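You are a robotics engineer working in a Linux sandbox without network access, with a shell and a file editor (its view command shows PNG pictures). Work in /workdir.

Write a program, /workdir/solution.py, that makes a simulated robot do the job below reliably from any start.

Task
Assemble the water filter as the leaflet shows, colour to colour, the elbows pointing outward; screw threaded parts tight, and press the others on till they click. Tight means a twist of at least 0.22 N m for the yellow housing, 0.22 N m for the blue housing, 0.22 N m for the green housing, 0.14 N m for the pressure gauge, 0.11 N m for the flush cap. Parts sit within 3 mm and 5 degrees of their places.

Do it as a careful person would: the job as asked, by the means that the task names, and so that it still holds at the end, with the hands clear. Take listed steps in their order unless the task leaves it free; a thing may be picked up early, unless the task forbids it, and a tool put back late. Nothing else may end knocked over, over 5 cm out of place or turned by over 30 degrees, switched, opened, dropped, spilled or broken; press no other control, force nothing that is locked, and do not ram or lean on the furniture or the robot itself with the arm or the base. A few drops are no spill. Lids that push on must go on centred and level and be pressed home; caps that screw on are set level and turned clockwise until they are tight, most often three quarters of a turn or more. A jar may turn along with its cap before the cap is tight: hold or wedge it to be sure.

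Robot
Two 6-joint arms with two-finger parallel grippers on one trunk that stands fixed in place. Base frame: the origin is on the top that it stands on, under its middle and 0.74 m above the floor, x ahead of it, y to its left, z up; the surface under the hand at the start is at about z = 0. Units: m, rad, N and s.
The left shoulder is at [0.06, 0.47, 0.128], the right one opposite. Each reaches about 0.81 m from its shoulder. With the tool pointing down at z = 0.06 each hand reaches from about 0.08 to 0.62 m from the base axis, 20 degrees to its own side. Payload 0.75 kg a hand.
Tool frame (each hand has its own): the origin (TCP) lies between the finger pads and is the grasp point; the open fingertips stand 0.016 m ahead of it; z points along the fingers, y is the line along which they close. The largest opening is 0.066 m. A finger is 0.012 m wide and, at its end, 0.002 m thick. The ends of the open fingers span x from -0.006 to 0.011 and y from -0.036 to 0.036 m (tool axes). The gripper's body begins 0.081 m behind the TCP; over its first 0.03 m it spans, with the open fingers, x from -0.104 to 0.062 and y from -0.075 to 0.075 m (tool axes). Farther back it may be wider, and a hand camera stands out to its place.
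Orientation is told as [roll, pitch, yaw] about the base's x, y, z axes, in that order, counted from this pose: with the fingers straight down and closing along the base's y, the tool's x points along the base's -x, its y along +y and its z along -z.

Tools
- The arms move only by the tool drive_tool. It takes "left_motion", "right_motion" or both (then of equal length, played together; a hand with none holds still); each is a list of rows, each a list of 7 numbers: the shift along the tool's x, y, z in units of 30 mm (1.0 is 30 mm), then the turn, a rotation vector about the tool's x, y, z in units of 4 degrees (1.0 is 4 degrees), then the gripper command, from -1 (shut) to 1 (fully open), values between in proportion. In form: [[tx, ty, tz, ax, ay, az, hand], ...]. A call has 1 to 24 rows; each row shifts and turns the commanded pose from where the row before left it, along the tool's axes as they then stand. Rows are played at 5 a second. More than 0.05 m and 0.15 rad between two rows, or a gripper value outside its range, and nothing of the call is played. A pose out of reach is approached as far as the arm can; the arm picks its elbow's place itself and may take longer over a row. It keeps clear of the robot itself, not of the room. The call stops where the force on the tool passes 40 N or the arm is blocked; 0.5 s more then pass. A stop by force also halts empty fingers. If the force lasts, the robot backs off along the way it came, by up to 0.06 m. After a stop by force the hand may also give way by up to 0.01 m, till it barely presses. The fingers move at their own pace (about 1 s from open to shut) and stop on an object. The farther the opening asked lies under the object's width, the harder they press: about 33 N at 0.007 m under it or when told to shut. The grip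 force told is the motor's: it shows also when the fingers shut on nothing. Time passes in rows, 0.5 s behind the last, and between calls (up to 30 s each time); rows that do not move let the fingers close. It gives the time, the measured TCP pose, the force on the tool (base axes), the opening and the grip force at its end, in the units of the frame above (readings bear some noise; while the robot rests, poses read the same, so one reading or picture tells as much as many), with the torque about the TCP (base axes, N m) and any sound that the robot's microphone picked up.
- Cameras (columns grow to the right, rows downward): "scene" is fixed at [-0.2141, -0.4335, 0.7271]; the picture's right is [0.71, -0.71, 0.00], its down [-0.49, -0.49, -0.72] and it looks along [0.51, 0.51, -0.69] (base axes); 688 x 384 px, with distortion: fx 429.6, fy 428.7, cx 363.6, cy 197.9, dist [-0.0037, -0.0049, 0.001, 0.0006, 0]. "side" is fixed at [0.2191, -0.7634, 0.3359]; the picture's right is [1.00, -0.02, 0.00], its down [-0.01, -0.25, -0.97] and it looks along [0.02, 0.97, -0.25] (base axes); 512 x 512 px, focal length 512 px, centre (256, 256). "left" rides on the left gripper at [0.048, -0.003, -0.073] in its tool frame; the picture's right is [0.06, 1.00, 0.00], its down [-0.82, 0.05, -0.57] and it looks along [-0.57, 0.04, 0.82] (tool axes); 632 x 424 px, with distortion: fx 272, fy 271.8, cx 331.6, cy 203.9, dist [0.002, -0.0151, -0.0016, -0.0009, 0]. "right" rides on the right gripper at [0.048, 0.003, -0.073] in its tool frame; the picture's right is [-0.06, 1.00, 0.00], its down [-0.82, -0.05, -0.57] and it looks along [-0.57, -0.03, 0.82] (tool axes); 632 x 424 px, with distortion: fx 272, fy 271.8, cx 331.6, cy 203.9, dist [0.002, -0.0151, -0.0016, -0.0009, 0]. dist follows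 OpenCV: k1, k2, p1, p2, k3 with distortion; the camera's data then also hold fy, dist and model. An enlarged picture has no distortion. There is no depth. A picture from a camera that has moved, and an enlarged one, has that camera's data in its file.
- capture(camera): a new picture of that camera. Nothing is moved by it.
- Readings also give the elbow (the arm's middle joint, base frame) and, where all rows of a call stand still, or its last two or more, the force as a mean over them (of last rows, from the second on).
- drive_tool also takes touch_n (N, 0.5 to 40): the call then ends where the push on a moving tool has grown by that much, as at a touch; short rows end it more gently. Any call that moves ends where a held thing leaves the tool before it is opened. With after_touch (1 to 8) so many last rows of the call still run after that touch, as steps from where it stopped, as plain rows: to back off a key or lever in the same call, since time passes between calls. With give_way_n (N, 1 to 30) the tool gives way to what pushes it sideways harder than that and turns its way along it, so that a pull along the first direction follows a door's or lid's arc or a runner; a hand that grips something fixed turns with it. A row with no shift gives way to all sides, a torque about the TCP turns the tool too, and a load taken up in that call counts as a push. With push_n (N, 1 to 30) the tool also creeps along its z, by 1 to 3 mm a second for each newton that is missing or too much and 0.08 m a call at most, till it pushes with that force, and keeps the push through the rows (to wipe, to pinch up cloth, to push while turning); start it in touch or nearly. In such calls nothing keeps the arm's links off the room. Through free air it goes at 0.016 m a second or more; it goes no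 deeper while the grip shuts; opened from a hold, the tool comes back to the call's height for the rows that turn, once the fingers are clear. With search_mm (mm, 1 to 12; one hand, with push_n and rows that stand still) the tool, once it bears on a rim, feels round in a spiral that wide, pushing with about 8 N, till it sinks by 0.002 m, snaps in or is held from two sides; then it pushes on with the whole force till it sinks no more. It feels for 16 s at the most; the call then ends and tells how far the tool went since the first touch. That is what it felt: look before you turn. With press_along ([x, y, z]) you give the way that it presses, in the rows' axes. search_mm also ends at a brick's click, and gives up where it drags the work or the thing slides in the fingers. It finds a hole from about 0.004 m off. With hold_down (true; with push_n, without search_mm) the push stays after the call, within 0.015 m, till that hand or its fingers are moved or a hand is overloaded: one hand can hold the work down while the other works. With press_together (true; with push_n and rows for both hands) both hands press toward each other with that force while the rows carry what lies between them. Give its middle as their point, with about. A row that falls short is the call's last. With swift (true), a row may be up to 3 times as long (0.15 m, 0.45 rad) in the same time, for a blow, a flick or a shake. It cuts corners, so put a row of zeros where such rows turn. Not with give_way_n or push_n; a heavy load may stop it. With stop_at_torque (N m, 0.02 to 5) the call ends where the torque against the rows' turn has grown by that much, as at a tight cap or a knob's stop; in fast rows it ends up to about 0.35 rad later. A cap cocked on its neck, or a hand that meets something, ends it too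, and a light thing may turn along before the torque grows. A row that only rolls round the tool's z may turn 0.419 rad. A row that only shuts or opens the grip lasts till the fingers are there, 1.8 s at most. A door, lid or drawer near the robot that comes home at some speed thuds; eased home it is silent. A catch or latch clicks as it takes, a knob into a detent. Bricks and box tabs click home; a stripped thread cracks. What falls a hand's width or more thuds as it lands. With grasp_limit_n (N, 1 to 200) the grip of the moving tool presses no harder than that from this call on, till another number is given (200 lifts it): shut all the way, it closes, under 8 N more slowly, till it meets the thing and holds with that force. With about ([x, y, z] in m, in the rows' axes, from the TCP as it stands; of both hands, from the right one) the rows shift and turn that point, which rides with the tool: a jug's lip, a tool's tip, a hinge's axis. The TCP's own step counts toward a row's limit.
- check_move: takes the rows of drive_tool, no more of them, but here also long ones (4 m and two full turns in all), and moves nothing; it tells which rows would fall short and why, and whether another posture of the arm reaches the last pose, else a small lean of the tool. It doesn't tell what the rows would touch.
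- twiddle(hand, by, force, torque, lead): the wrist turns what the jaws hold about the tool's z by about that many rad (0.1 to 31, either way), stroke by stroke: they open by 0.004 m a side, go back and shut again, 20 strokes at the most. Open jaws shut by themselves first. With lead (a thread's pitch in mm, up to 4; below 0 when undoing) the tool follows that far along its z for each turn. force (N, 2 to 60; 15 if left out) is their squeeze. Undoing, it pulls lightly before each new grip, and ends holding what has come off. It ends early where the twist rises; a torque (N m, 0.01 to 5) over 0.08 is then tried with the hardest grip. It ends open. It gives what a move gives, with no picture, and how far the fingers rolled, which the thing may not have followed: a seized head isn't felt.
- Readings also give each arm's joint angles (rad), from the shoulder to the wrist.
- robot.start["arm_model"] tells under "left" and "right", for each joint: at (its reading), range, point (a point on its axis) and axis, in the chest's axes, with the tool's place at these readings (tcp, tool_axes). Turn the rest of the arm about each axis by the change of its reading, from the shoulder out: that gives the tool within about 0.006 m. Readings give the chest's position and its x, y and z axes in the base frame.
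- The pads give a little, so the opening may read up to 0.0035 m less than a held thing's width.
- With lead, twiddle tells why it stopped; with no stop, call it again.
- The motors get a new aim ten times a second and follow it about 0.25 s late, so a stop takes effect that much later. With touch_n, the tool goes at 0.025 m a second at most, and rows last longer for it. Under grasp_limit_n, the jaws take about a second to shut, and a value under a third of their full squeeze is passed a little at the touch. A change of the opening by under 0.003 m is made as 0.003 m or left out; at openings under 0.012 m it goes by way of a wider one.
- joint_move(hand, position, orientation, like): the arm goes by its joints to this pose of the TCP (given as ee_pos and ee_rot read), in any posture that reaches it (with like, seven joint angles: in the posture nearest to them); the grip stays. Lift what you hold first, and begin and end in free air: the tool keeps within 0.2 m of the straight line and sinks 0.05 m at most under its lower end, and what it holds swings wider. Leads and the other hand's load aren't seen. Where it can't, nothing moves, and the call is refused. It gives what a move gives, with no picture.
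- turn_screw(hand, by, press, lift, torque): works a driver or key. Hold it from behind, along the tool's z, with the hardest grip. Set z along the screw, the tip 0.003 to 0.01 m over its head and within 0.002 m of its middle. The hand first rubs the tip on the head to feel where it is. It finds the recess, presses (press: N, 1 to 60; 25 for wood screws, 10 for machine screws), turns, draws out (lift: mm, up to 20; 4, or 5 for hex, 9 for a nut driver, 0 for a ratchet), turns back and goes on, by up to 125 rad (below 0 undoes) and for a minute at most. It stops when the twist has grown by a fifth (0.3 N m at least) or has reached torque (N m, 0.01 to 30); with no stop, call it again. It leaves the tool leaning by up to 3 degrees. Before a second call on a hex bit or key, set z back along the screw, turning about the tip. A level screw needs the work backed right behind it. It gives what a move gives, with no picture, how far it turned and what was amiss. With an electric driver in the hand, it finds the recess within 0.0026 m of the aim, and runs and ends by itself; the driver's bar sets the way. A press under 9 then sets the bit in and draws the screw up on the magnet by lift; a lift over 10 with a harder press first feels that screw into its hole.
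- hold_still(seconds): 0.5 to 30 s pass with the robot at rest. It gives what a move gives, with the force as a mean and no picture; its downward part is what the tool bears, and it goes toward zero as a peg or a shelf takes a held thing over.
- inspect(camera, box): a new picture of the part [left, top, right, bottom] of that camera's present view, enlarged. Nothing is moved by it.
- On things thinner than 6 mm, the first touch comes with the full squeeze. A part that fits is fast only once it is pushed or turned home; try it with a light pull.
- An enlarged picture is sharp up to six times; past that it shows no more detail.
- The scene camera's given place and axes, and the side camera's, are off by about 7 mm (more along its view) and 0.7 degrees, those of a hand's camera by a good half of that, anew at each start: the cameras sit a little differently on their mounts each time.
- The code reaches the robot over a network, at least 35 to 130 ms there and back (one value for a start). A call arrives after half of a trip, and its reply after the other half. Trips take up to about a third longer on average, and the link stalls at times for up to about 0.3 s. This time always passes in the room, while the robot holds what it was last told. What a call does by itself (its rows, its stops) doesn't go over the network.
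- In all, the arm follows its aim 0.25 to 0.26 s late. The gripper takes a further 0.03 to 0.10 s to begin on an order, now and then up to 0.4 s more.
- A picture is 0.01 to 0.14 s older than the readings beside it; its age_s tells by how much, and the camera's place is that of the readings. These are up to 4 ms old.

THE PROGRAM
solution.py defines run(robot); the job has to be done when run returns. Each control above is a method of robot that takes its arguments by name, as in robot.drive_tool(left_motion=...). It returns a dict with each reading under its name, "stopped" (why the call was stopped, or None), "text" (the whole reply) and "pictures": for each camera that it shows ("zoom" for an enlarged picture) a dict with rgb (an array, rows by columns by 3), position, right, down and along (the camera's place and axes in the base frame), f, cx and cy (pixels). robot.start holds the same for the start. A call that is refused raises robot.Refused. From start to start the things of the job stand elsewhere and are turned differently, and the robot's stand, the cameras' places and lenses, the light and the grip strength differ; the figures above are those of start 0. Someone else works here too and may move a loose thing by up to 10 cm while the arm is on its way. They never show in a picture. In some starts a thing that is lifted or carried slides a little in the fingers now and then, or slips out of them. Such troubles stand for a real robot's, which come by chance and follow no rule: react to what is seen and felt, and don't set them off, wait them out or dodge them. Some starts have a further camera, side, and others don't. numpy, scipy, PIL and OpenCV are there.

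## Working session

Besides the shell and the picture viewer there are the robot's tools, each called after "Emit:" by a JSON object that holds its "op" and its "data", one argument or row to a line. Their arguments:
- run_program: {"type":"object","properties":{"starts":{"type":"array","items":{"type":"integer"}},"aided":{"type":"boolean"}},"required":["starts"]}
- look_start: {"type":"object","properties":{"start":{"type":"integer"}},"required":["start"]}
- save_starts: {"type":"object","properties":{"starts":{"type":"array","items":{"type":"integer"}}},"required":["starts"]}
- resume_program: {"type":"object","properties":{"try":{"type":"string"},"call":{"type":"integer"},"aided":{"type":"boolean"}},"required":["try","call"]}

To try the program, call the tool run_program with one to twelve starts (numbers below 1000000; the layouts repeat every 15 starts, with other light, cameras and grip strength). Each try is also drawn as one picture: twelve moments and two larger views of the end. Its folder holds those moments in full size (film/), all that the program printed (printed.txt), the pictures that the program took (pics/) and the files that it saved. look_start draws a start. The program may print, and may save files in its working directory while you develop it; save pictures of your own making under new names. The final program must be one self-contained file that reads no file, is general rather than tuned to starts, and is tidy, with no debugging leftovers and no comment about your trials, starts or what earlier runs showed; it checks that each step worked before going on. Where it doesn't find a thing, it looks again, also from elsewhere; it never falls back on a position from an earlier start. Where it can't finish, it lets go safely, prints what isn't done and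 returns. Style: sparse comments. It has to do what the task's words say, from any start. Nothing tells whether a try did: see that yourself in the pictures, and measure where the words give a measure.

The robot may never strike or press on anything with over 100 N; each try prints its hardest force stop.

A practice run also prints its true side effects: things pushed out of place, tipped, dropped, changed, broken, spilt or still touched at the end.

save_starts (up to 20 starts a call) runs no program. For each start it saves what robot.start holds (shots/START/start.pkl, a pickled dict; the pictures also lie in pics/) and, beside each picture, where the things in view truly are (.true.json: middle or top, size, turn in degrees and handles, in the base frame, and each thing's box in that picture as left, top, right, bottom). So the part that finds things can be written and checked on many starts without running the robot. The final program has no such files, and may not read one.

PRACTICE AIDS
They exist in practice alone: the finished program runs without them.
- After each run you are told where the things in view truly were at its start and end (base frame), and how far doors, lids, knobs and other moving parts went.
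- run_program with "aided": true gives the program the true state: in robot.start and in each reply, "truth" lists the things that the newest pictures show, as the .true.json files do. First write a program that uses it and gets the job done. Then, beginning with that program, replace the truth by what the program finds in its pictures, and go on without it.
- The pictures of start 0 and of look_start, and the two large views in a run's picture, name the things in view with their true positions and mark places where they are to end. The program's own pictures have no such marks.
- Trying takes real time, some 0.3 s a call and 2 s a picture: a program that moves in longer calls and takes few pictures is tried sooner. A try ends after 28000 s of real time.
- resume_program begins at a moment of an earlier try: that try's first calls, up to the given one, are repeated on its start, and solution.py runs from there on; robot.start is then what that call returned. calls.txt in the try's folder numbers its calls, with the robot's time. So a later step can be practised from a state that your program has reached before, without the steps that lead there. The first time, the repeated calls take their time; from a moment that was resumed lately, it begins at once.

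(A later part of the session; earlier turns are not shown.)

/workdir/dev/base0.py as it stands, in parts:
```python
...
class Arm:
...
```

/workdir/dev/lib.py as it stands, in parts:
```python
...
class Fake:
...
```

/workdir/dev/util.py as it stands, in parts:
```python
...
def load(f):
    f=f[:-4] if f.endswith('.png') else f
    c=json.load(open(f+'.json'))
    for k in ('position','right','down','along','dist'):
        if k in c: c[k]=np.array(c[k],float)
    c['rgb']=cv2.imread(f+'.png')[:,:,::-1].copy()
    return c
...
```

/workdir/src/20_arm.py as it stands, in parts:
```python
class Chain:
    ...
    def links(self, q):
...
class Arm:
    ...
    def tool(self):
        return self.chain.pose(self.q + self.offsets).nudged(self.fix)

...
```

```bash
cd /workdir; cat src/30_vision.py src/40_parts.py
```

```text
# Colours relative to the manifold's white.
COLOURS = {'yellow': [(0.97, 0.80, 0.26), (0.80, 0.58, 0.15)], 'orange': [(0.92, 0.46, 0.19), (0.75, 0.31, 0.11)],
           'red': [(0.85, 0.17, 0.16), (0.55, 0.09, 0.07)], 'green': [(0.22, 0.60, 0.35), (0.18, 0.42, 0.19)],
           'teal': [(0.17, 0.62, 0.62), (0.18, 0.45, 0.40)], 'blue': [(0.20, 0.40, 0.73), (0.20, 0.30, 0.46)],
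           'wood': [(0.91, 0.72, 0.47), (0.62, 0.45, 0.28)], 'plain': [(1, 1, 1), (0.8, 0.74, 0.68)]}
HUES = unit(np.array([c for pair in COLOURS.values() for c in pair], np.float32))


def ramp(value, low, high):
    return np.clip((value - low) / (high - low), 0, 1)


def classify(rgb):
    """How much each colour of an array belongs to each named class."""
    near = unit(rgb + np.float32(0.004)) @ HUES.T
    weight = np.exp((near - near.max(-1, keepdims=True)) * 260)
    share = (weight[..., ::2] + weight[..., 1::2]) / weight.sum(-1, keepdims=True)
    level = rgb.max(-1)
    vivid = ramp(level - rgb.min(-1), 0.07, 0.13)
    black = (1 - ramp(level, 0.24, 0.34)) * (1 - vivid)
    out = {name: share[..., i] * (1 - black) for i, name in enumerate(COLOURS)}
    out.update(black=black, white=out['plain'] * ramp(level, 0.56, 0.70), grey=out['plain'] * (1 - ramp(level, 0.60, 0.74)))
    return out


class View:
    """An undistorted, white-balanced picture and the pose of its camera."""

    def __init__(self, picture, white=None):
        self.size = np.array(picture['rgb'].shape[1::-1])
        self.focal = np.array([picture['f'], picture.get('fy', picture['f'])])
        self.centre = np.array([picture['cx'], picture['cy']]) - 0.5
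        image = picture['rgb'].astype(np.float32)
        if 'dist' in picture:
            K = np.array([[self.focal[0], 0, self.centre[0]], [0, self.focal[1], self.centre[1]], [0, 0, 1]])
            maps = cv2.initUndistortRectifyMap(K, np.array(picture['dist'], float), None, K, tuple(self.size), cv2.CV_32FC1)
            image = np.maximum(cv2.remap(image, *maps, cv2.INTER_CUBIC, borderMode=cv2.BORDER_REPLICATE), 0)
        self.raw = image
        self.balance(self.guess_white() if white is None else white)
        axes = np.array([picture[k] for k in ('right', 'down', 'along')]).T
        self.pose = Pose(picture['position'], Rotation.from_matrix(axes).as_matrix())
        self.hidden = np.zeros(image.shape[:2], np.float32)

    def guess_white(self):
        pixels = self.raw[::3, ::3].reshape(-1, 3)
        return np.median(pixels[pixels.min(1) >= np.percentile(pixels.min(1), 98)], 0)

    def balance(self, white):
        self.white = np.array(white, np.float32)
        self.image = self.raw / self.white
        self._classes = None

    @property
    def classes(self):
        if self._classes is None:
            self._classes = classify(cv2.GaussianBlur(self.image, (0, 0), 0.7))
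        return self._classes

    def project(self, points):
        local = (points - self.pose.p) @ self.pose.R
        return self.centre + self.focal * local[..., :2] / np.maximum(local[..., 2:], 0.004)

    def on_level(self, pixels, height):
        flat = (np.asarray(pixels, float) - self.centre) / self.focal
        rays = np.concatenate([flat, np.ones(flat.shape[:-1] + (1,))], -1) @ self.pose.R.T
        return self.pose.p + rays * (height - self.pose.p[2]) / np.minimum(rays[..., 2:], -0.02)

    def sample(self, layer, pixels, outside=0.0):
        grid = pixels.reshape(len(pixels), -1, 2).astype(np.float32)
        found = cv2.remap(layer, grid[..., 0], grid[..., 1], cv2.INTER_LINEAR, borderValue=(outside,) * 3)
        return found.reshape(pixels.shape[:-1] + layer.shape[2:])

    def free(self, pixels):
        return self.sample(self.hidden, pixels, 1.0) < 0.5

    def hide(self, points, margin=2):
        hull = cv2.convexHull(np.clip(self.project(points), -9000, 9000).astype(np.int32))
        cv2.fillConvexPoly(self.hidden, hull, 1.0)
        if margin:
            cv2.polylines(self.hidden, [hull], True, 1.0, 2 * margin)


class Outline:
    """Points on edges of a body, with each edge's direction, its outer side and the colours on both sides."""

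    def __init__(self):
        self.points, self.along, self.outward, self.inner, self.outer = [], [], [], [], []

    def add(self, points, along, outward, inner, outer=None, keep=None):
        keep = np.ones(len(points), bool) if keep is None else keep
        for store, value in ((self.points, points), (self.along, along), (self.outward, outward)):
            store.extend(np.broadcast_to(value, points.shape)[keep])
        self.inner += [inner] * int(keep.sum())
        self.outer += [outer] * int(keep.sum())
        return self

    def circle(self, centre, radius, inner, outer=None, count=48):
        out = heading(np.arange(count) * 2 * np.pi / count)
        return self.add(np.asarray(centre) + radius * out, np.cross(Z, out), out, inner, outer)


def find_edges(view, outline, pose, reach):
    """Searches across the predicted edges; gives body points, found pixels, normals and the number looked for."""
    if not outline.points:
        return np.zeros((0, 3)), np.zeros((0, 2)), np.zeros((0, 2)), 0
    points = np.array(outline.points)
    pixels = view.project(pose(points))
    along = unit(view.project(pose(points + 1e-4 * np.array(outline.along))) - pixels)
    normals = along[:, ::-1] * [1, -1]
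    out = view.project(pose(points + 1e-4 * np.array(outline.outward))) - pixels
    normals *= np.where((out * normals).sum(1) < 0, -1, 1)[:, None]
    steps = np.arange(-reach - 3, reach + 3.1, 0.5)
    track = pixels[:, None] + steps[:, None] * normals[:, None]
    profile, free = view.sample(view.image, track), view.free(track)
    before, after = (profile[:, :-12] + profile[:, 2:-10]) / 2, (profile[:, 12:] + profile[:, 10:-2]) / 2
    inner, outer = classify(before), classify(after)
    match = np.zeros(before.shape[:2])
    for i, (a, b) in enumerate(zip(outline.inner, outline.outer)):
        match[i] = inner[a][i] * (outer[b][i] if b else 1 - outer[a][i])
    change = after - before
    contrast = np.linalg.norm(change, axis=2)
    slope = ((profile[:, 8:-4] - profile[:, 4:-8]) * unit(change)).sum(2)
    valid = free[:, :-12] & free[:, 12:] & (match > 0.35) & (contrast > 0.09) & (slope > 0.3 * contrast)
    score = valid * match * np.sqrt(np.maximum(slope, 0)) * (1 - 0.4 * np.abs(steps[6:-6]) / (reach + 1))
    best, rows = score.argmax(1), np.arange(len(points))
    window = best[:, None] + np.arange(1, 12)
    rise = np.maximum((np.diff(profile[rows[:, None], window], axis=1) * change[rows, best][:, None]).sum(2), 0) ** 2 + 1e-12
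    offset = (rise * (steps[window[:, 1:]] - 0.25)).sum(1) / rise.sum(1)
    found = score[rows, best] > 0
    visible = free[:, len(steps) // 2 - 5] & free[:, len(steps) // 2 + 5]
    return points[found], (pixels + offset[:, None] * normals)[found], normals[found], int(visible.sum())


class Fit:
    """A body's pose found from its edges. Twists are about the pivot, spread is the guess's uncertainty."""

    def __init__(self, view, shape, guess, spread, reaches=(8, 4, 2), pivot=None, axes=np.eye(3), start=None):
        pivot = guess.p if pivot is None else pivot
        to_body = guess.inv @ Pose(pivot)
        prior = np.kron(np.eye(2), axes.T) / np.array(spread)[:, None]
        frame, home = (start or guess) @ to_body, Pose(pivot)
        self.count, self.share, self.information = 0, 0.0, np.zeros((6, 6))
        for reach in reaches:
            pose = frame @ to_body.inv
            points, pixels, normals, wanted = find_edges(view, shape(pose.inv(view.pose.p)), pose, reach)
            if len(points) < 6:
                self.count, self.share = 0, 0.0
                break
            for scale in np.geomspace(reach / 2, max(0.35, reach / 8), 5):
                world = (frame @ to_body.inv)(points)
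                miss = ((pixels - view.project(world)) * normals).sum(1)
                local = (world - view.pose.p) @ view.pose.R
                gain = normals * view.focal / local[:, 2:]
                pull = np.c_[gain, -(gain * local[:, :2]).sum(1) / local[:, 2]] @ view.pose.R.T
                J = np.c_[pull, np.cross(world - frame.p, pull)]
                weight = 1 / (1 + (miss / scale) ** 2) ** 1.5 / max(scale, 0.6) ** 2
                self.information = J.T @ (J * weight[:, None])
                step = np.linalg.solve(self.information + prior.T @ prior, J.T @ (weight * miss) - prior.T @ prior @ frame.minus(home))
                frame = frame.nudged(step)
            self.inliers = points[np.abs(miss - J @ step) < 0.9]
            self.count = len(self.inliers)
            self.share = self.count / max(wanted, len(points), 1)
        self.pose = frame @ to_body.inv


DECK = 0.036
NECKS = {'yellow': (0, 0.092), 'blue': (0, 0), 'green': (0, -0.092)}
PORTS = {'orange': (-0.072, 0.124), 'black': (-0.072, 0.062), 'white': (-0.072, 0), 'grey': (-0.072, -0.062), 'teal': (-0.072, -0.124)}
DISCS = Outline()
for _colour, _place in NECKS.items():
    DISCS.circle((*_place, DECK), 0.0339, _colour, 'white', 64)
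for _colour, _place in PORTS.items():
    DISCS.circle((*_place, DECK), 0.0139, _colour, 'white', 32)


def blobs(layer, least):
    mask = cv2.morphologyEx((layer > 0.5).astype(np.uint8), cv2.MORPH_CLOSE, np.ones((5, 5), np.uint8))
    hulls = [cv2.convexHull(c) for c in cv2.findContours(mask, cv2.RETR_EXTERNAL, cv2.CHAIN_APPROX_SIMPLE)[0]]
    moments = [m for m in map(cv2.moments, hulls) if m['m00'] >= least]
    return [(m['m10'] / m['m00'], m['m01'] / m['m00']) for m in moments]


def balance_on_deck(view, manifold):
    spots = np.array([(x, y, DECK) for x in (-0.048, -0.040, 0.030) for y in np.linspace(-0.14, 0.14, 29)])
    pixels = view.project(manifold(spots))
    seen = view.sample(view.raw, pixels)[view.free(pixels)]
    seen = seen[np.abs(unit(seen / view.white) - 3 ** -0.5).max(1) < 0.08]
    if len(seen) >= 12:
        view.balance(np.median(seen[seen.sum(1) >= 0.8 * np.percentile(seen.sum(1), 80)], 0))


def search_manifold(view):
    """Finds the manifold anywhere in a picture from its blue and green discs."""
    spots = {c: [view.on_level(p, DECK) for p in blobs(view.classes[c], 60)] for c in ('blue', 'green')}
    best = None
    for blue in spots['blue']:
        for green in spots['green']:
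            if abs(norm(blue - green) - 0.092) < 0.025:
                guess = Pose(blue * [1, 1, 0], turn(Z * (bearing(blue - green) - np.pi / 2)))
                fit = Fit(view, lambda eye: DISCS, guess, [0.01] * 3 + [0.05] * 3, (14, 10, 7, 4, 2), guess((0, 0, DECK)))
                if fit.count > 70 and fit.share > 0.3 and (best is None or fit.count > best.count):
                    best = fit
    return best and best.pose


class Calibration:
    """Finds the manifold's place, the joints' offsets and the cameras' mounts from views of the manifold."""
    ARM_SPREAD = np.array([0.03, 0.015, 0.015, 0.05, 0.04, 0.05] + [0.0045] * 3 + [0.008] * 3)

    def __init__(self, arms):
        self.arms, self.manifold, self.views = list(arms), None, []
        self.mounts = [arm.mount for arm in self.arms]
        self.values = np.zeros((len(self.arms), 12))

    def add(self, arm, camera, information):
        """camera: its pose in the manifold's frame."""
        noise = np.linalg.inv(information + np.eye(6)) + np.diag([0.0005] * 3 + [0.0015] * 3) ** 2
        self.views.append((self.arms.index(arm), arm.q.copy(), camera, np.linalg.cholesky(np.linalg.inv(noise)).T))
        for _ in range(3):
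            self.improve()

    def improve(self):
        size = 4 + self.values.size
        weights = np.r_[1, 1, 1 / 0.003, 1, np.tile(1 / self.ARM_SPREAD, len(self.arms))]
        rows, misses = [np.diag(weights)], [-weights * np.r_[0, 0, self.manifold.p[2], 0, self.values.ravel()]]
        for index, q, seen, root in self.views:
            arm = self.arms[index]
            tool, seen = arm.chain.pose(q + arm.offsets), self.manifold @ seen
            camera = tool @ arm.mount
            J = np.zeros((6, size))
            J[:3, :3], J[:, 3] = -np.eye(3), -np.r_[np.cross(Z, seen.p - self.manifold.p), Z]
            J[:, 4 + 12 * index:16 + 12 * index] = np.c_[arm.chain.jacobian(q + arm.offsets, camera.p), np.kron(np.eye(2), tool.R)]
            miss = root @ seen.minus(camera)
            trust = 1 / np.sqrt(1 + miss @ miss / 100)
            rows.append(trust * root @ J)
            misses.append(trust * miss)
        step = np.linalg.lstsq(np.concatenate(rows), np.concatenate(misses), rcond=None)[0]
        self.manifold = self.manifold.nudged(np.r_[step[:3], 0, 0, step[3]])
        self.values += step[4:].reshape(self.values.shape)
        for arm, mount, values in zip(self.arms, self.mounts, self.values):
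            arm.offsets, arm.mount = values[:6].copy(), mount.nudged(values[6:])


class Lathe:
    """A turned piece: (radius, height) corners in mm from foot to top, each with the colour of the face after it."""

    def __init__(self, corners, pose=Pose()):
        self.corners = np.array([c[:2] for c in corners]) / 1000
        self.colours, self.pose = [c[2] for c in corners], pose
        self.faces = unit(np.diff(self.corners, axis=0))
        self.normals = self.faces[:, ::-1] * [1, -1]

    def contains(self, points):
        local = self.pose.inv(points)
        radius, inside = np.hypot(local[..., 0], local[..., 1]), np.zeros(points.shape[:-1], bool)
        for (r0, z0), (r1, z1), colour in zip(self.corners, self.corners[1:], self.colours):
            if z1 > z0 and colour != 'clear':
                inside |= (local[..., 2] > z0) & (local[..., 2] <= z1) & (radius < r0 + (r1 - r0) * (local[..., 2] - z0) / (z1 - z0) - 3e-4)
        return inside & (local[..., 2] > self.corners[0, 1] + 3e-4) & (local[..., 2] < self.corners[-1, 1] - 3e-4)

    def edges(self, eye):
        eye, R = self.pose.inv(eye), self.pose.R.T
        usable = [c not in (None, 'clear') for c in self.colours]
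        for i, (r, z) in enumerate(self.corners[1:-1]):
            count = int(np.clip(r * 4000, 20, 72))
            out = heading(np.arange(count) * 2 * np.pi / count)
            points = r * out + Z * z
            normals = [n[0] * out + n[1] * Z for n in self.normals[i:i + 2]]
            seen = [((eye - points) * n).sum(1) > 0 for n in normals]
            convex = self.faces[i + 1] @ self.normals[i] < -0.1
            for k in (0, 1):
                if usable[i + k]:
                    face = self.faces[i + k] * (1 - 2 * k)
                    other = self.colours[i + 1 - k]
                    rim = seen[k] & (~seen[1 - k] & convex | seen[1 - k] & (other != self.colours[i + k]) & (k == 0 or not usable[i]))
                    yield self.pose(points[rim]), np.cross(Z, out[rim]) @ R, (face[0] * out[rim] + face[1] * Z) @ R, self.colours[i + k]
        for i, (nr, nz) in enumerate(self.normals):
            (r, z), length = self.corners[i], norm(self.corners[i + 1] - self.corners[i])
            cosine = (nr * r + nz * (z - eye[2])) / (nr * np.hypot(*eye[:2]) + 1e-12)
            if usable[i] and abs(cosine) < 1 and length > 0.0035:
                for out in heading(bearing(eye) + np.arccos(cosine) * np.array([1, -1])):
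                    face = self.faces[i, 0] * out + self.faces[i, 1] * Z
                    points = r * out + Z * z + np.arange(0.001, length - 0.0005, 0.0015)[:, None] * face
                    yield self.pose(points), np.tile(face @ R, (len(points), 1)), np.tile((nr * out + nz * Z) @ R, (len(points), 1)), self.colours[i]


class Torus:
    def __init__(self, radius, tube, colour):
        self.radius, self.tube, self.colour = radius, tube, colour

    def contains(self, points):
        return np.zeros(points.shape[:-1], bool)

    def edges(self, eye):
        out = heading(np.arange(72) * np.pi / 36)
        core, along = self.radius * out + Z * self.tube, np.cross(Z, out)
        for side in (1, -1):
            outward = side * unit(np.cross(along, eye - core))
            yield core + self.tube * outward, along, outward, self.colour


class Block:
    """A box with rounded edges."""

    def __init__(self, centre, half, rounding, colour):
        self.centre, self.half, self.rounding, self.colour = np.array(centre), np.array(half), rounding, colour

    def contains(self, points):
        return np.linalg.norm(np.maximum(np.abs(points - self.centre) - self.half + self.rounding, 0), axis=-1) < self.rounding - 3e-4

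    def edges(self, eye):
        core, axes = self.half - self.rounding, np.eye(3)
        for i in range(3):
            for a, b in ((a * axes[i - 1], b * axes[i - 2]) for a in (1, -1) for b in (1, -1)):
                corner = self.centre + (a + b) * core
                outward = unit(np.cross(axes[i], eye - corner))
                outward *= np.sign(outward @ (a + b))
                if min(outward @ a, outward @ b) > 0:
                    points = corner + self.rounding * outward + np.arange(-core[i], core[i], 0.0012)[:, None] * axes[i]
                    yield points, np.tile(axes[i], (len(points), 1)), np.tile(outward, (len(points), 1)), self.colour


class Shape:
    """A part's looks. Its origin is the middle of its foot; a spout or blade lies along x."""

    def __init__(self, pieces, colour, radius, height, top, period=0):
        self.pieces, self.colour, self.radius, self.height, self.top, self.period = pieces, colour, radius, height, top, period

    def __call__(self, eye):
        outline = Outline()
        for piece in self.pieces:
            for points, along, outward, colour in piece.edges(eye):
                if len(points):
                    ray = points[:, None] + np.r_[1:12, 12:110:4][:, None] / 1000 * unit(eye - points)[:, None]
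                    covered = np.any([other.contains(ray).any(1) for other in self.pieces], axis=0)
                    outline.add(points, along, outward, colour, keep=~covered)
        return outline


def cartridge(c):
    return Shape([Lathe([(0, 0, c), (15.8, 0, c), (15.8, 20, None), (15.8, 39, c), (15.8, 69, None), (15.8, 86, c),
                         (15.8, 97, c), (13, 100, c), (0, 100, c)])], c, 0.016, 0.1, (0.015, 0.099))


def housing(c):
    return Shape([Lathe([(0, 0, c), (27, 0, c), (27, 22, 'clear'), (26.5, 100, c), (26.5, 113, c), (23.5, 116, c), (0, 116, c)]),
                  Lathe([(0, 116, None), (4, 116, 'white'), (4, 125, 'white'), (3, 126, 'white'), (0, 126, None)])],
                 c, 0.027, 0.126, (0.025, 0.115))


def elbow(c):
    spout = Lathe([(0, 9, c), (7.3, 9, c), (7.3, 21, None), (6.5, 21, 'white'), (6.5, 24, 'white'), (0, 24, None)],
                  Pose(Z * 0.027, turn(Y * np.pi / 2)))
    body = Lathe([(0, 0, c), (12, 0, c), (12, 16, c), (10.5, 16, c), (10.5, 34.5, c), (8, 37, c), (0, 37, c)])
    return Shape([body, spout], c, 0.012, 0.037, (0.009, 0.036), 2 * np.pi)


def knob(c, radius, height, bevel):
    corners = [(0, 0), (radius, 0), (radius, height - bevel), (radius - bevel, height), (0, height)]
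    return Shape([Lathe([(*corner, c) for corner in corners])], c, radius / 1000, height / 1000, (radius / 1000 - 0.001, height / 1000 - 0.001))


SHAPES = {'seal ring': Shape([Torus(0.0255, 0.002, 'black')], 'black', 0.0275, 0.004, (0.0255, 0.002)),
          'vent cap': knob('red', 8.8, 17, 2), 'flush cap': knob('grey', 12, 20, 2),
          'pressure gauge': Shape([Lathe([(0, 0, None), (12, 0, None), (12, 15, None), (20, 15, None), (20, 32, None), (18, 32, 'white'), (0, 32, None)])],
                                  'white', 0.02, 0.032, (0.017, 0.032)),
          'tap grip': Shape([Lathe([(0, 0, 'black'), (12, 0, 'black'), (12, 17, 'black'), (0, 17, None)]),
                             Block((0, 0, 0.0235), (0.02, 0.005, 0.0065), 0.002, 'black')], 'black', 0.012, 0.03, (0.008, 0.022), np.pi),
          'orange elbow': elbow('orange'), 'teal elbow': elbow('teal')}
for _colour in NECKS:
    SHAPES[_colour + ' cartridge'], SHAPES[_colour + ' housing'] = cartridge(_colour), housing(_colour)


def finger_points(opening):
    """Corners of both fingers in the tool's frame."""
    sections = [(0.0065, 0, 0.003, TIP + 0.0005), (0.018, 0.002, 0.017, -0.014), (0.03, 0.004, 0.026, -0.046), (0.025, 0.004, 0.028, -0.075)]
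    one = np.array([(s * half, opening / 2 + y, z) for half, *ys, z in sections for y in ys for s in (1, -1)])
    return one, one * [1, -1, 1]
```

```bash
cd /workdir; cat dev/mk.sh dev/lib.py dev/ds.py dev/mont.py; cat solution.py | tail -70
```

```text
#!/bin/bash
# usage: mk.sh testfile  -> solution.py = src parts + testfile
cd /workdir; cat src/[1-8]*.py "$@" > solution.py; python3 -m py_compile solution.py && echo built $(wc -l < solution.py)
import glob,pickle,json,sys,time
for f in sorted(glob.glob('/workdir/src/[1-8]*.py')): exec(compile(open(f).read(),f,'exec'))
np.set_printoptions(suppress=True,linewidth=200,precision=4)
from mont import mont
class Fake:
    def __init__(s,start): s.start=start
def show(view,items=(),scale=1,box=None):
    im=np.clip(view.image*215,0,255).astype(np.uint8)[...,::-1].copy()
    im[view.hidden>.5]=im[view.hidden>.5]*.6+np.array([60,0,60])
    if scale!=1: im=cv2.resize(im,None,fx=scale,fy=scale,interpolation=cv2.INTER_CUBIC)
    for P,col in items:
        if len(P):
            for u in view.project(np.array(P)):
                u=((u+.5)*scale).astype(int)
                if 0<=u[0]<im.shape[1] and 0<=u[1]<im.shape[0]: im[u[1],u[0]]=col; cv2.circle(im,(int(u[0]),int(u[1])),1 if scale>1.4 else 0,col,-1)
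    if box is not None: b=(np.array(box)*scale).astype(int);im=im[b[1]:b[3],b[0]:b[2]]
    return im
from lib import *
def truth(st):
    th={}
    for f in glob.glob(f'/workdir/shots/{st}/pics/*.true.json'):
        for t in json.load(open(f))['things']: th[(t['name'],tuple(t['centre']))]=t
    return list(th.values())
def tpose(t):
    y=np.radians(t['yaw'])+{'orange elbow':np.pi,'tap grip':np.pi/2}.get(t['name'],0)
    return Pose([*t['centre'][:2],t['foot_top_z'][0]],turn(Z*y))
def calviews(st):
    D=pickle.load(open(f'/workdir/runs/005_start{st}/cal.pkl','rb'));rb=Fake(D['start'])
    A={s:Arm(rb,s) for s in SIDES}
    for s,a in A.items(): a.mount=a.told.inv@View(rb.start['pictures'][s]).pose
    cal=Calibration(A.values());V=[]
    for n,i in enumerate([i+k for i in range(26) for k in (0,26)]):
        l=D['log'][i];a=A[l['h']];a.read(l['r']);v=View(l['pic']);v.pose=a.tool@a.mount
        m=search_manifold(v) if n<4 else cal.manifold
        if cal.manifold is None: cal.manifold=Pose(m.p*[1,1,0],turn(Z*bearing(m.R[:,0])))
        balance_on_deck(v,m);f=Fit(v,lambda e:DISCS,m,[.01]*3+[.05]*3,(10,5,2,2),v.pose.p)
        v.rel=f.pose.inv@v.pose;v.arm=a;cal.add(a,v.rel,f.information);V.append(v)
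    for v in V:
        v.pose=cal.manifold@v.rel;v.tool=v.pose@v.arm.mount.inv
        for P in finger_points(.066): v.hide(v.tool(P))
    return cal,V
import sys,cv2,numpy as np
def mont(files,out,cols=2,scale=1.0,label=True):
    ims=[]
    for f in files:
        i=cv2.imread(f) if isinstance(f,str) else f
        if scale!=1: i=cv2.resize(i,None,fx=scale,fy=scale,interpolation=cv2.INTER_AREA if scale<1 else cv2.INTER_CUBIC)
        if label and isinstance(f,str): cv2.putText(i,f.split('/')[-1][:-4],(3,12),0,0.45,(0,255,255),1)
        ims.append(i)
    h=max(i.shape[0] for i in ims);w=max(i.shape[1] for i in ims)
    rows=(len(ims)+cols-1)//cols
    o=np.zeros((rows*h,cols*w,3),np.uint8)
    for k,i in enumerate(ims): o[k//cols*h:k//cols*h+i.shape[0],k%cols*w:k%cols*w+i.shape[1]]=i
    cv2.imwrite(out,o)
if __name__=='__main__':
    mont(sys.argv[3:],'/workdir/pics/m.png',int(sys.argv[1]),float(sys.argv[2]))
import numpy as np, pickle, time
from scipy.spatial.transform import Rotation as Rot
R0=np.diag([-1.,1.,-1.])
def rot(rpy): return Rot.from_euler('xyz',rpy).as_matrix()@R0
def rpy(R): return Rot.from_matrix(R@R0).as_euler('xyz')
LOG=[]
class Arm:
    def __init__(s,robot,h):
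        s.r=robot;s.h=h;s.last=robot.start;s.g=1.0
        s.p=np.array(s.last[h+'_ee_pos']);s.R=rot(s.last[h+'_ee_rot'])
    def pose(s): return np.array(s.last[s.h+'_ee_pos']),rot(s.last[s.h+'_ee_rot'])
    def rows(s,p,R,step=0.03,ang=0.12):
        rv=Rot.from_matrix(s.R.T@R).as_rotvec()
        n=int(max(1,np.ceil(np.linalg.norm(p-s.p)/step),np.ceil(np.linalg.norm(rv)/ang)))
        out=[];Rc=s.R.copy()
        for i in range(n):
            out.append(list(Rc.T@(p-s.p)/n/0.03)+list(np.degrees(rv/n)/4)+[s.g])
            Rc=Rc@Rot.from_rotvec(rv/n).as_matrix()
        return [[float(x) for x in r] for r in out]
    def drive(s,rows,**k):
        t=time.time()
        s.last=r=s.r.drive_tool(**{s.h+'_motion':rows},**k)
        s.dt=time.time()-t
        return r
    def go(s,p,R=None,**k):
        p=np.array(p,float);R=s.R if R is None else R
        rows=s.rows(p,R)
        for i in range(0,len(rows),24): r=s.drive(rows[i:i+24],**k)
        s.p,s.R=p,R
        s.show()
        return r
    def show(s,tag=''):
        q,Q=s.pose();r=s.last
        print(tag,s.h,'t',r['t'],'cmd',s.p.round(4),'err mm',((q-s.p)*1000).round(1),'deg',np.degrees(Rot.from_matrix(Q@s.R.T).as_rotvec()).round(2),'F',r[s.h+'_ft_force'],'stop',r['stopped'],'real %.1f'%s.dt,list(r.get('pictures',{})))
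def proj(c,P):
    d=np.array(P)-c['position'];z=d@c['along']
    return np.array([c['cx']+c['f']*(d@c['right'])/z,c['cy']+c['f']*(d@c['down'])/z]),z
def zoom_at(robot,cam,P,size,c=None):
    c=c or robot.start['pictures'][cam]
    (u,v),z=proj(c,P);H,W=c['rgb'].shape[:2]
    h=size*c['f']/z/2;w=h*W/H
    u=np.clip(u,w,W-w);v=np.clip(v,h,H-h)
    return robot.inspect(camera=cam,box=[int(max(0,u-w)),int(max(0,v-h)),int(min(W,u+w)),int(min(H,v+h))])
def run(robot):
    Arm.show=lambda *a:None
    Rr=Arm(robot,'right');Rr.go([0.4,-0.55,0.4],rot([0,0,0]));L=Arm(robot,'left');L.go([0.1,0.1,0.4],rot([0,0,0]))
    T={t['name']:t for t in robot.start['truth']} if isinstance(robot.start['truth'],list) else {t['name']:t for t in robot.start['truth']['things']}
    for n,t in T.items():
        zoom_at(robot,'side',t['centre'],max(0.05,t['size'][2]*1.15))
    pickle.dump(T,open('T.pkl','wb'))
```

View /workdir/start0/pics/000_scene.png

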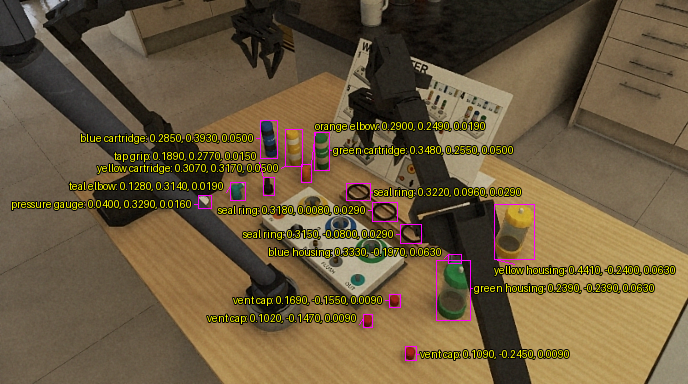

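```bash
cd /workdir; python3 dev/mont.py 3 0.75 $(for i in 1 2 3 4 5 6 7 8 9 10 11 12; do ls shots/$i/pics/*scene.png; done); ls pics; cat dev/t1.py | head -80; ls runs/008_start11 runs/008_start11/pics
```

```text
leaf.png
m.png
m1.png
parts.png
scenes0.png
scenes1.png
def run(robot):
    out=open('log.txt','w');rng=np.random.default_rng(0)
    for side in SIDES:
        a=Arm(robot,side);n=[0];d=a.drive
        def drive(*x,**k): n[0]+=1;return d(*x,**k)
        a.drive=drive
        a.move(Pose([.3,.35*a.sign,.27],DOWN));a.move(Pose([.28,.1*a.sign,.2],DOWN))
        for i in range(12):
            p=np.array([rng.uniform(.24,.33),a.sign*rng.uniform(.02,.05),rng.uniform(.1,.16)]);lean=rng.choice([0,.3,.6])
            g=Pose(p,tool_axes(-a.sign*rng.uniform(0,1.2),lean));pt=[0,0,rng.choice([0.01,.03])]
            a.move(g);e0=g.minus(a.tool)[:3]*1000;n[0]=0
            ok=a.settle(g,pt,tries=12);e=(g(pt)-a.tool(pt))*1000;k=n[0]
            es=[]
            for j in range(4):
                g=g.moved(-Z*.003);a.move(g);es.append(((g(pt)-a.tool(pt))*1000).round(1))
            print(side[0],lean,'first',e0.round(1),'tries',k,e.round(1),'down',*es,file=out)
        a.move(Pose([.28,.1*a.sign,.2],DOWN));a.move(Pose([.3,.35*a.sign,.27],DOWN))
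        r=robot.joint_move(hand=side,position=[.3,.3*a.sign,.25],orientation=[0,0,0]);print(r['text'][:900] if side=='left' else '',file=out)
    out.close()
runs/008_start11:
T.pkl
calls.txt
film
film.png
pics
printed.txt
solution.py

runs/008_start11/pics:
000_left.json
000_left.png
000_right.json
000_right.png
000_scene.json
000_scene.png
000_side.json
000_side.png
004_zoom.json
004_zoom.png
005_zoom.json
005_zoom.png
006_zoom.json
006_zoom.png
007_zoom.json
007_zoom.png
008_zoom.json
008_zoom.png
009_zoom.json
009_zoom.png
010_zoom.json
010_zoom.png
011_zoom.json
011_zoom.png
012_zoom.json
012_zoom.png
013_zoom.json
013_zoom.png
014_zoom.json
014_zoom.png
015_zoom.json
015_zoom.png
```

View /workdir/pics/leaf.png

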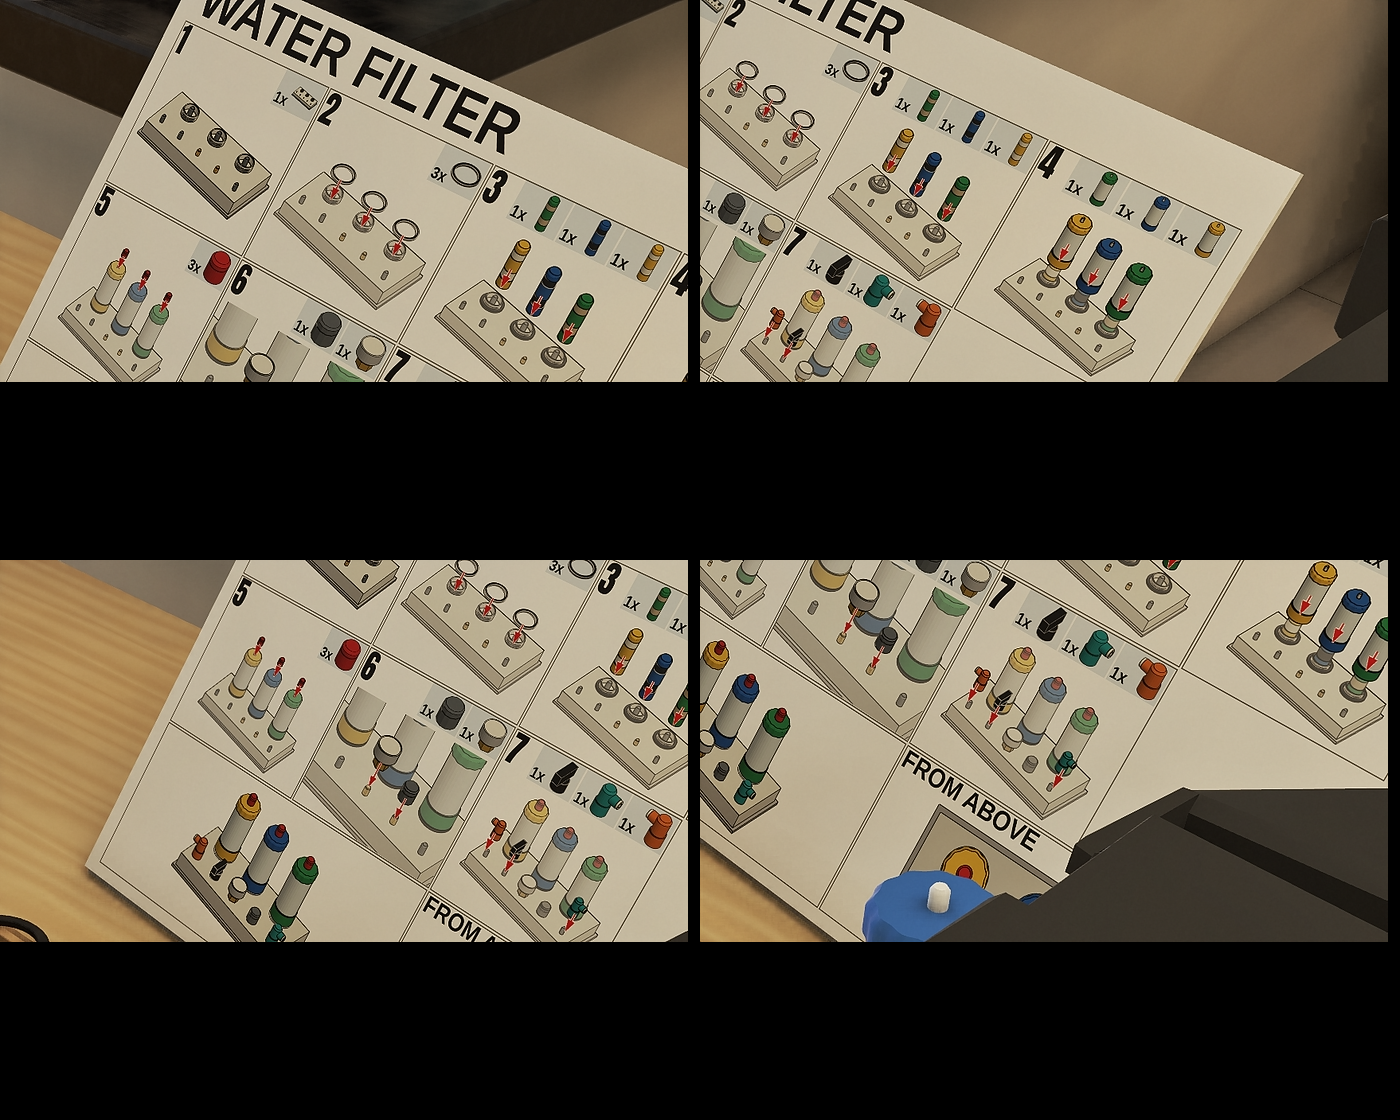

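View /workdir/pics/parts.png

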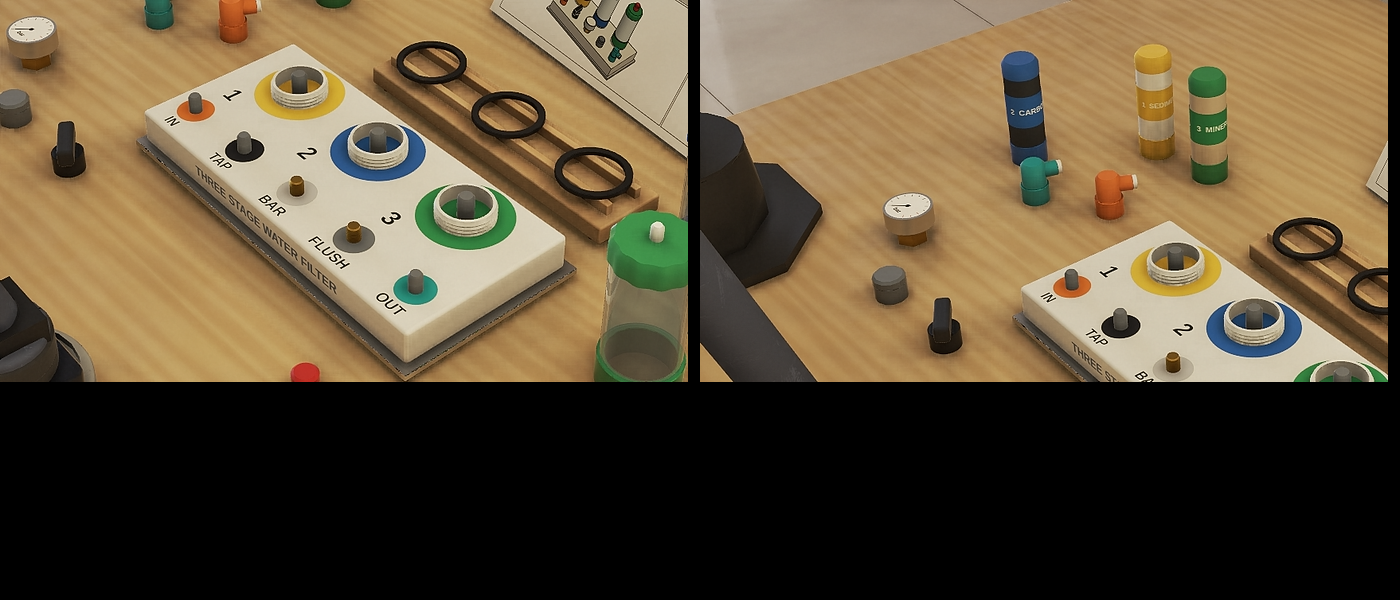

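View /workdir/pics/m.png

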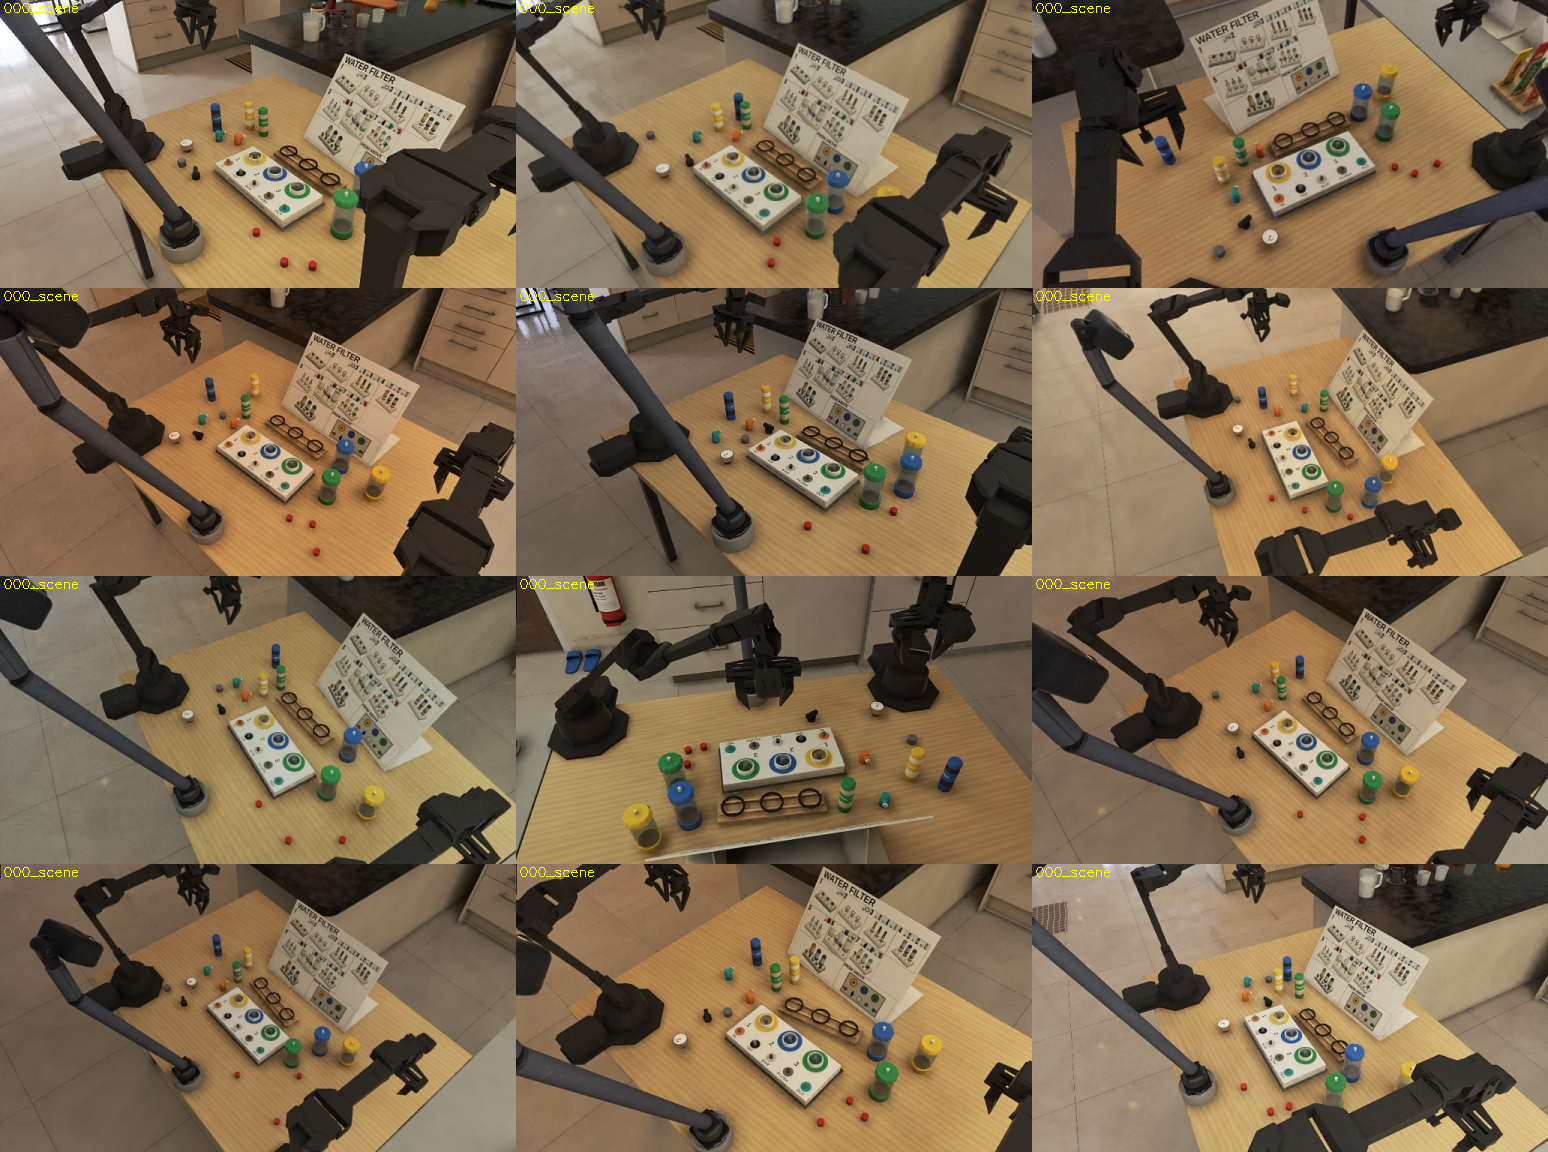

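```bash
cd /workdir/dev; cat > k1.py <<'E'
from lib import *
S=pickle.load(open('/workdir/shots/1/start.pkl','rb'));rb=Fake(S)
for s in SIDES:
    a=Arm(rb,s);c=a.chain
    print(s,c.range,c.home)
    t,ax,pt=c.links(np.zeros(6));print(ax);print(pt);print(t.p,t.R)
for st in range(15):
    S=pickle.load(open(f'/workdir/shots/{st}/start.pkl','rb'));rb=Fake(S)
    print(st,[(Arm(rb,s).chain.shoulder.round(3).tolist(),Arm(rb,s).tool.p.round(2).tolist(),np.round(S[s+'_ee_rot'],1).tolist()) for s in SIDES],list(S['pictures']))
E
python3 k1.py; cat tv2.py
```

```text
left [[-3.0543  3.0543]
 [-1.8151  1.2217]
 [ 0.0349  3.1067]
 [-3.0543  3.0543]
 [-1.8326  2.1991]
 [-3.0543  3.0543]] [ 0.6213 -0.2379  1.4118 -0.001   1.9809  0.6213]
[[ 0.      0.     -1.    ]
 [-0.      1.      0.    ]
 [-0.      1.      0.    ]
 [ 0.0001 -0.     -1.    ]
 [ 0.      1.     -0.0001]
 [ 0.0001 -0.0001 -1.    ]]
[[0.0599 0.47   0.0799]
 [0.0599 0.47   0.1279]
 [0.1195 0.47   0.4279]
 [0.1195 0.47   0.6279]
 [0.1194 0.47   0.7279]
 [0.1194 0.47   0.8326]]
[0.1193 0.4701 0.9276] [[ 1.      0.0007 -0.0009]
 [-0.0007  1.      0.0001]
 [ 0.0009 -0.0001  1.    ]]
right [[-3.0543  3.0543]
 [-1.8151  1.2217]
 [ 0.0349  3.1067]
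 [-3.0543  3.0543]
 [-1.8326  2.1991]
 [-3.0543  3.0543]] [ 0.0023 -0.0667  1.7324 -0.0021  1.4907  0.0018]
[[ 0.      0.      1.    ]
 [-0.      1.      0.    ]
 [-0.      1.     -0.    ]
 [-0.      0.      1.    ]
 [-0.0001  1.     -0.    ]
 [-0.     -0.0001  1.    ]]
[[ 0.0599 -0.47    0.0799]
 [ 0.0599 -0.47    0.1279]
 [ 0.1194 -0.47    0.4279]
 [ 0.1194 -0.47    0.6279]
 [ 0.1194 -0.47    0.7279]
 [ 0.1194 -0.47    0.8327]]
[ 0.1193 -0.47    0.9277] [[ 1.     -0.0009 -0.0008]
 [ 0.0009  1.     -0.0001]
 [ 0.0008  0.0001  1.    ]]
0 [([0.06, 0.47, 0.128], [0.3, 0.38, 0.26], [0.0, 0.0, -0.0]), ([0.06, -0.47, 0.128], [0.29, 0.0, 0.22], [-0.0, 0.0, 0.0])] ['scene', 'right', 'left', 'side']
1 [([0.06, 0.47, 0.128], [0.27, 0.32, 0.35], [0.0, 0.0, 0.0]), ([0.06, -0.47, 0.128], [0.4, -0.47, 0.2], [-0.0, 0.0, 0.0])] ['scene', 'right', 'left', 'side']
2 [([0.06, 0.47, 0.128], [0.31, 0.46, 0.33], [0.0, 0.0, 0.0]), ([0.06, -0.47, 0.128], [0.4, -0.47, 0.2], [-0.0, 0.0, 0.0])] ['scene', 'right', 'left', 'side']
3 [([0.06, 0.47, 0.128], [0.26, 0.37, 0.35], [0.0, 0.0, 0.0]), ([0.06, -0.47, 0.128], [0.4, -0.47, 0.2], [-0.0, 0.0, 0.0])] ['scene', 'right', 'left', 'side']
4 [([0.06, 0.47, 0.128], [0.29, 0.39, 0.27], [0.0, 0.0, 0.0]), ([0.06, -0.47, 0.128], [0.4, -0.47, 0.2], [0.0, 0.0, 0.0])] ['scene', 'right', 'left', 'side']
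5 [([0.06, 0.47, 0.128], [0.32, 0.35, 0.28], [0.0, 0.0, -0.0]), ([0.06, -0.47, 0.128], [0.39, -0.47, 0.2], [-0.0, 0.0, 0.0])] ['scene', 'right', 'left', 'side']
6 [([0.06, 0.47, 0.128], [0.3, 0.4, 0.31], [0.0, 0.0, 0.0]), ([0.06, -0.47, 0.128], [0.4, -0.47, 0.2], [-0.0, 0.0, 0.0])] ['scene', 'right', 'left', 'side']
7 [([0.06, 0.47, 0.128], [0.31, 0.33, 0.33], [0.0, 0.0, 0.0]), ([0.06, -0.47, 0.128], [0.39, -0.47, 0.2], [0.0, 0.0, -0.0])] ['scene', 'right', 'left', 'side']
8 [([0.06, 0.47, 0.128], [0.31, 0.34, 0.31], [0.0, 0.0, -0.0]), ([0.06, -0.47, 0.128], [0.29, 0.0, 0.22], [-0.0, 0.0, 0.0])] ['scene', 'right', 'left', 'side']
9 [([0.06, 0.47, 0.128], [0.28, 0.39, 0.27], [0.0, 0.0, 0.0]), ([0.06, -0.47, 0.128], [0.4, -0.47, 0.2], [0.0, 0.0, 0.0])] ['scene', 'right', 'left', 'side']
10 [([0.06, 0.47, 0.128], [0.36, 0.44, 0.25], [0.0, 0.0, 0.0]), ([0.06, -0.47, 0.128], [0.39, -0.47, 0.2], [-0.0, 0.0, 0.0])] ['scene', 'right', 'left', 'side']
11 [([0.06, 0.47, 0.128], [0.32, 0.48, 0.27], [-0.0, 0.0, 0.0]), ([0.06, -0.47, 0.128], [0.39, -0.47, 0.2], [0.0, 0.0, 0.0])] ['scene', 'right', 'left', 'side']
12 [([0.06, 0.47, 0.128], [0.38, 0.47, 0.31], [-0.0, 0.0, 0.0]), ([0.06, -0.47, 0.128], [0.39, -0.47, 0.2], [-0.0, 0.0, 0.0])] ['scene', 'right', 'left', 'side']
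13 [([0.06, 0.47, 0.128], [0.34, 0.42, 0.32], [0.0, 0.0, 0.0]), ([0.06, -0.47, 0.128], [0.4, -0.47, 0.2], [-0.0, 0.0, -0.0])] ['scene', 'right', 'left', 'side']
14 [([0.06, 0.47, 0.128], [0.32, 0.43, 0.3], [0.0, 0.0, 0.0]), ([0.06, -0.47, 0.128], [0.4, -0.47, 0.2], [-0.0, 0.0, 0.0])] ['scene', 'right', 'left', 'side']
from ds import *
ims=[]
for st in (1,3,8):
    cal,V=calviews(st);print(st,cal.manifold.p)
    for t in truth(st):
        sh=SHAPES[t['name']];g=tpose(t);R=[]
        for v in V:
            u=v.project(g((0,0,sh.height/2)))
            if not(20<u[0]<610 and 20<u[1]<400) or norm(g.p-v.pose.p)>.36: continue
            f=Fit(v,sh,g,[.004,.004,.004,1e-4,1e-4,.1 if sh.period else 1e-4],(6,3,2))
            if f.count>20 and f.share>.4: R.append(np.r_[f.pose.minus(g)[[0,1,2,5]]*[1e3,1e3,1e3,57.3],f.share,f.count])
        if R: print('  %-17s'%t['name'],len(R),np.median(R,0).round(1),np.std(R,0)[:4].round(1))
    if st==3:
        for i in (0,4,14,7):
            v=V[i];ims.append(show(v,[(tpose(t)(np.array(SHAPES[t['name']](tpose(t).inv(v.pose.p)).points)),(255,0,255)) for t in truth(st)]))
mont(ims,'/workdir/pics/m.png',2)
```

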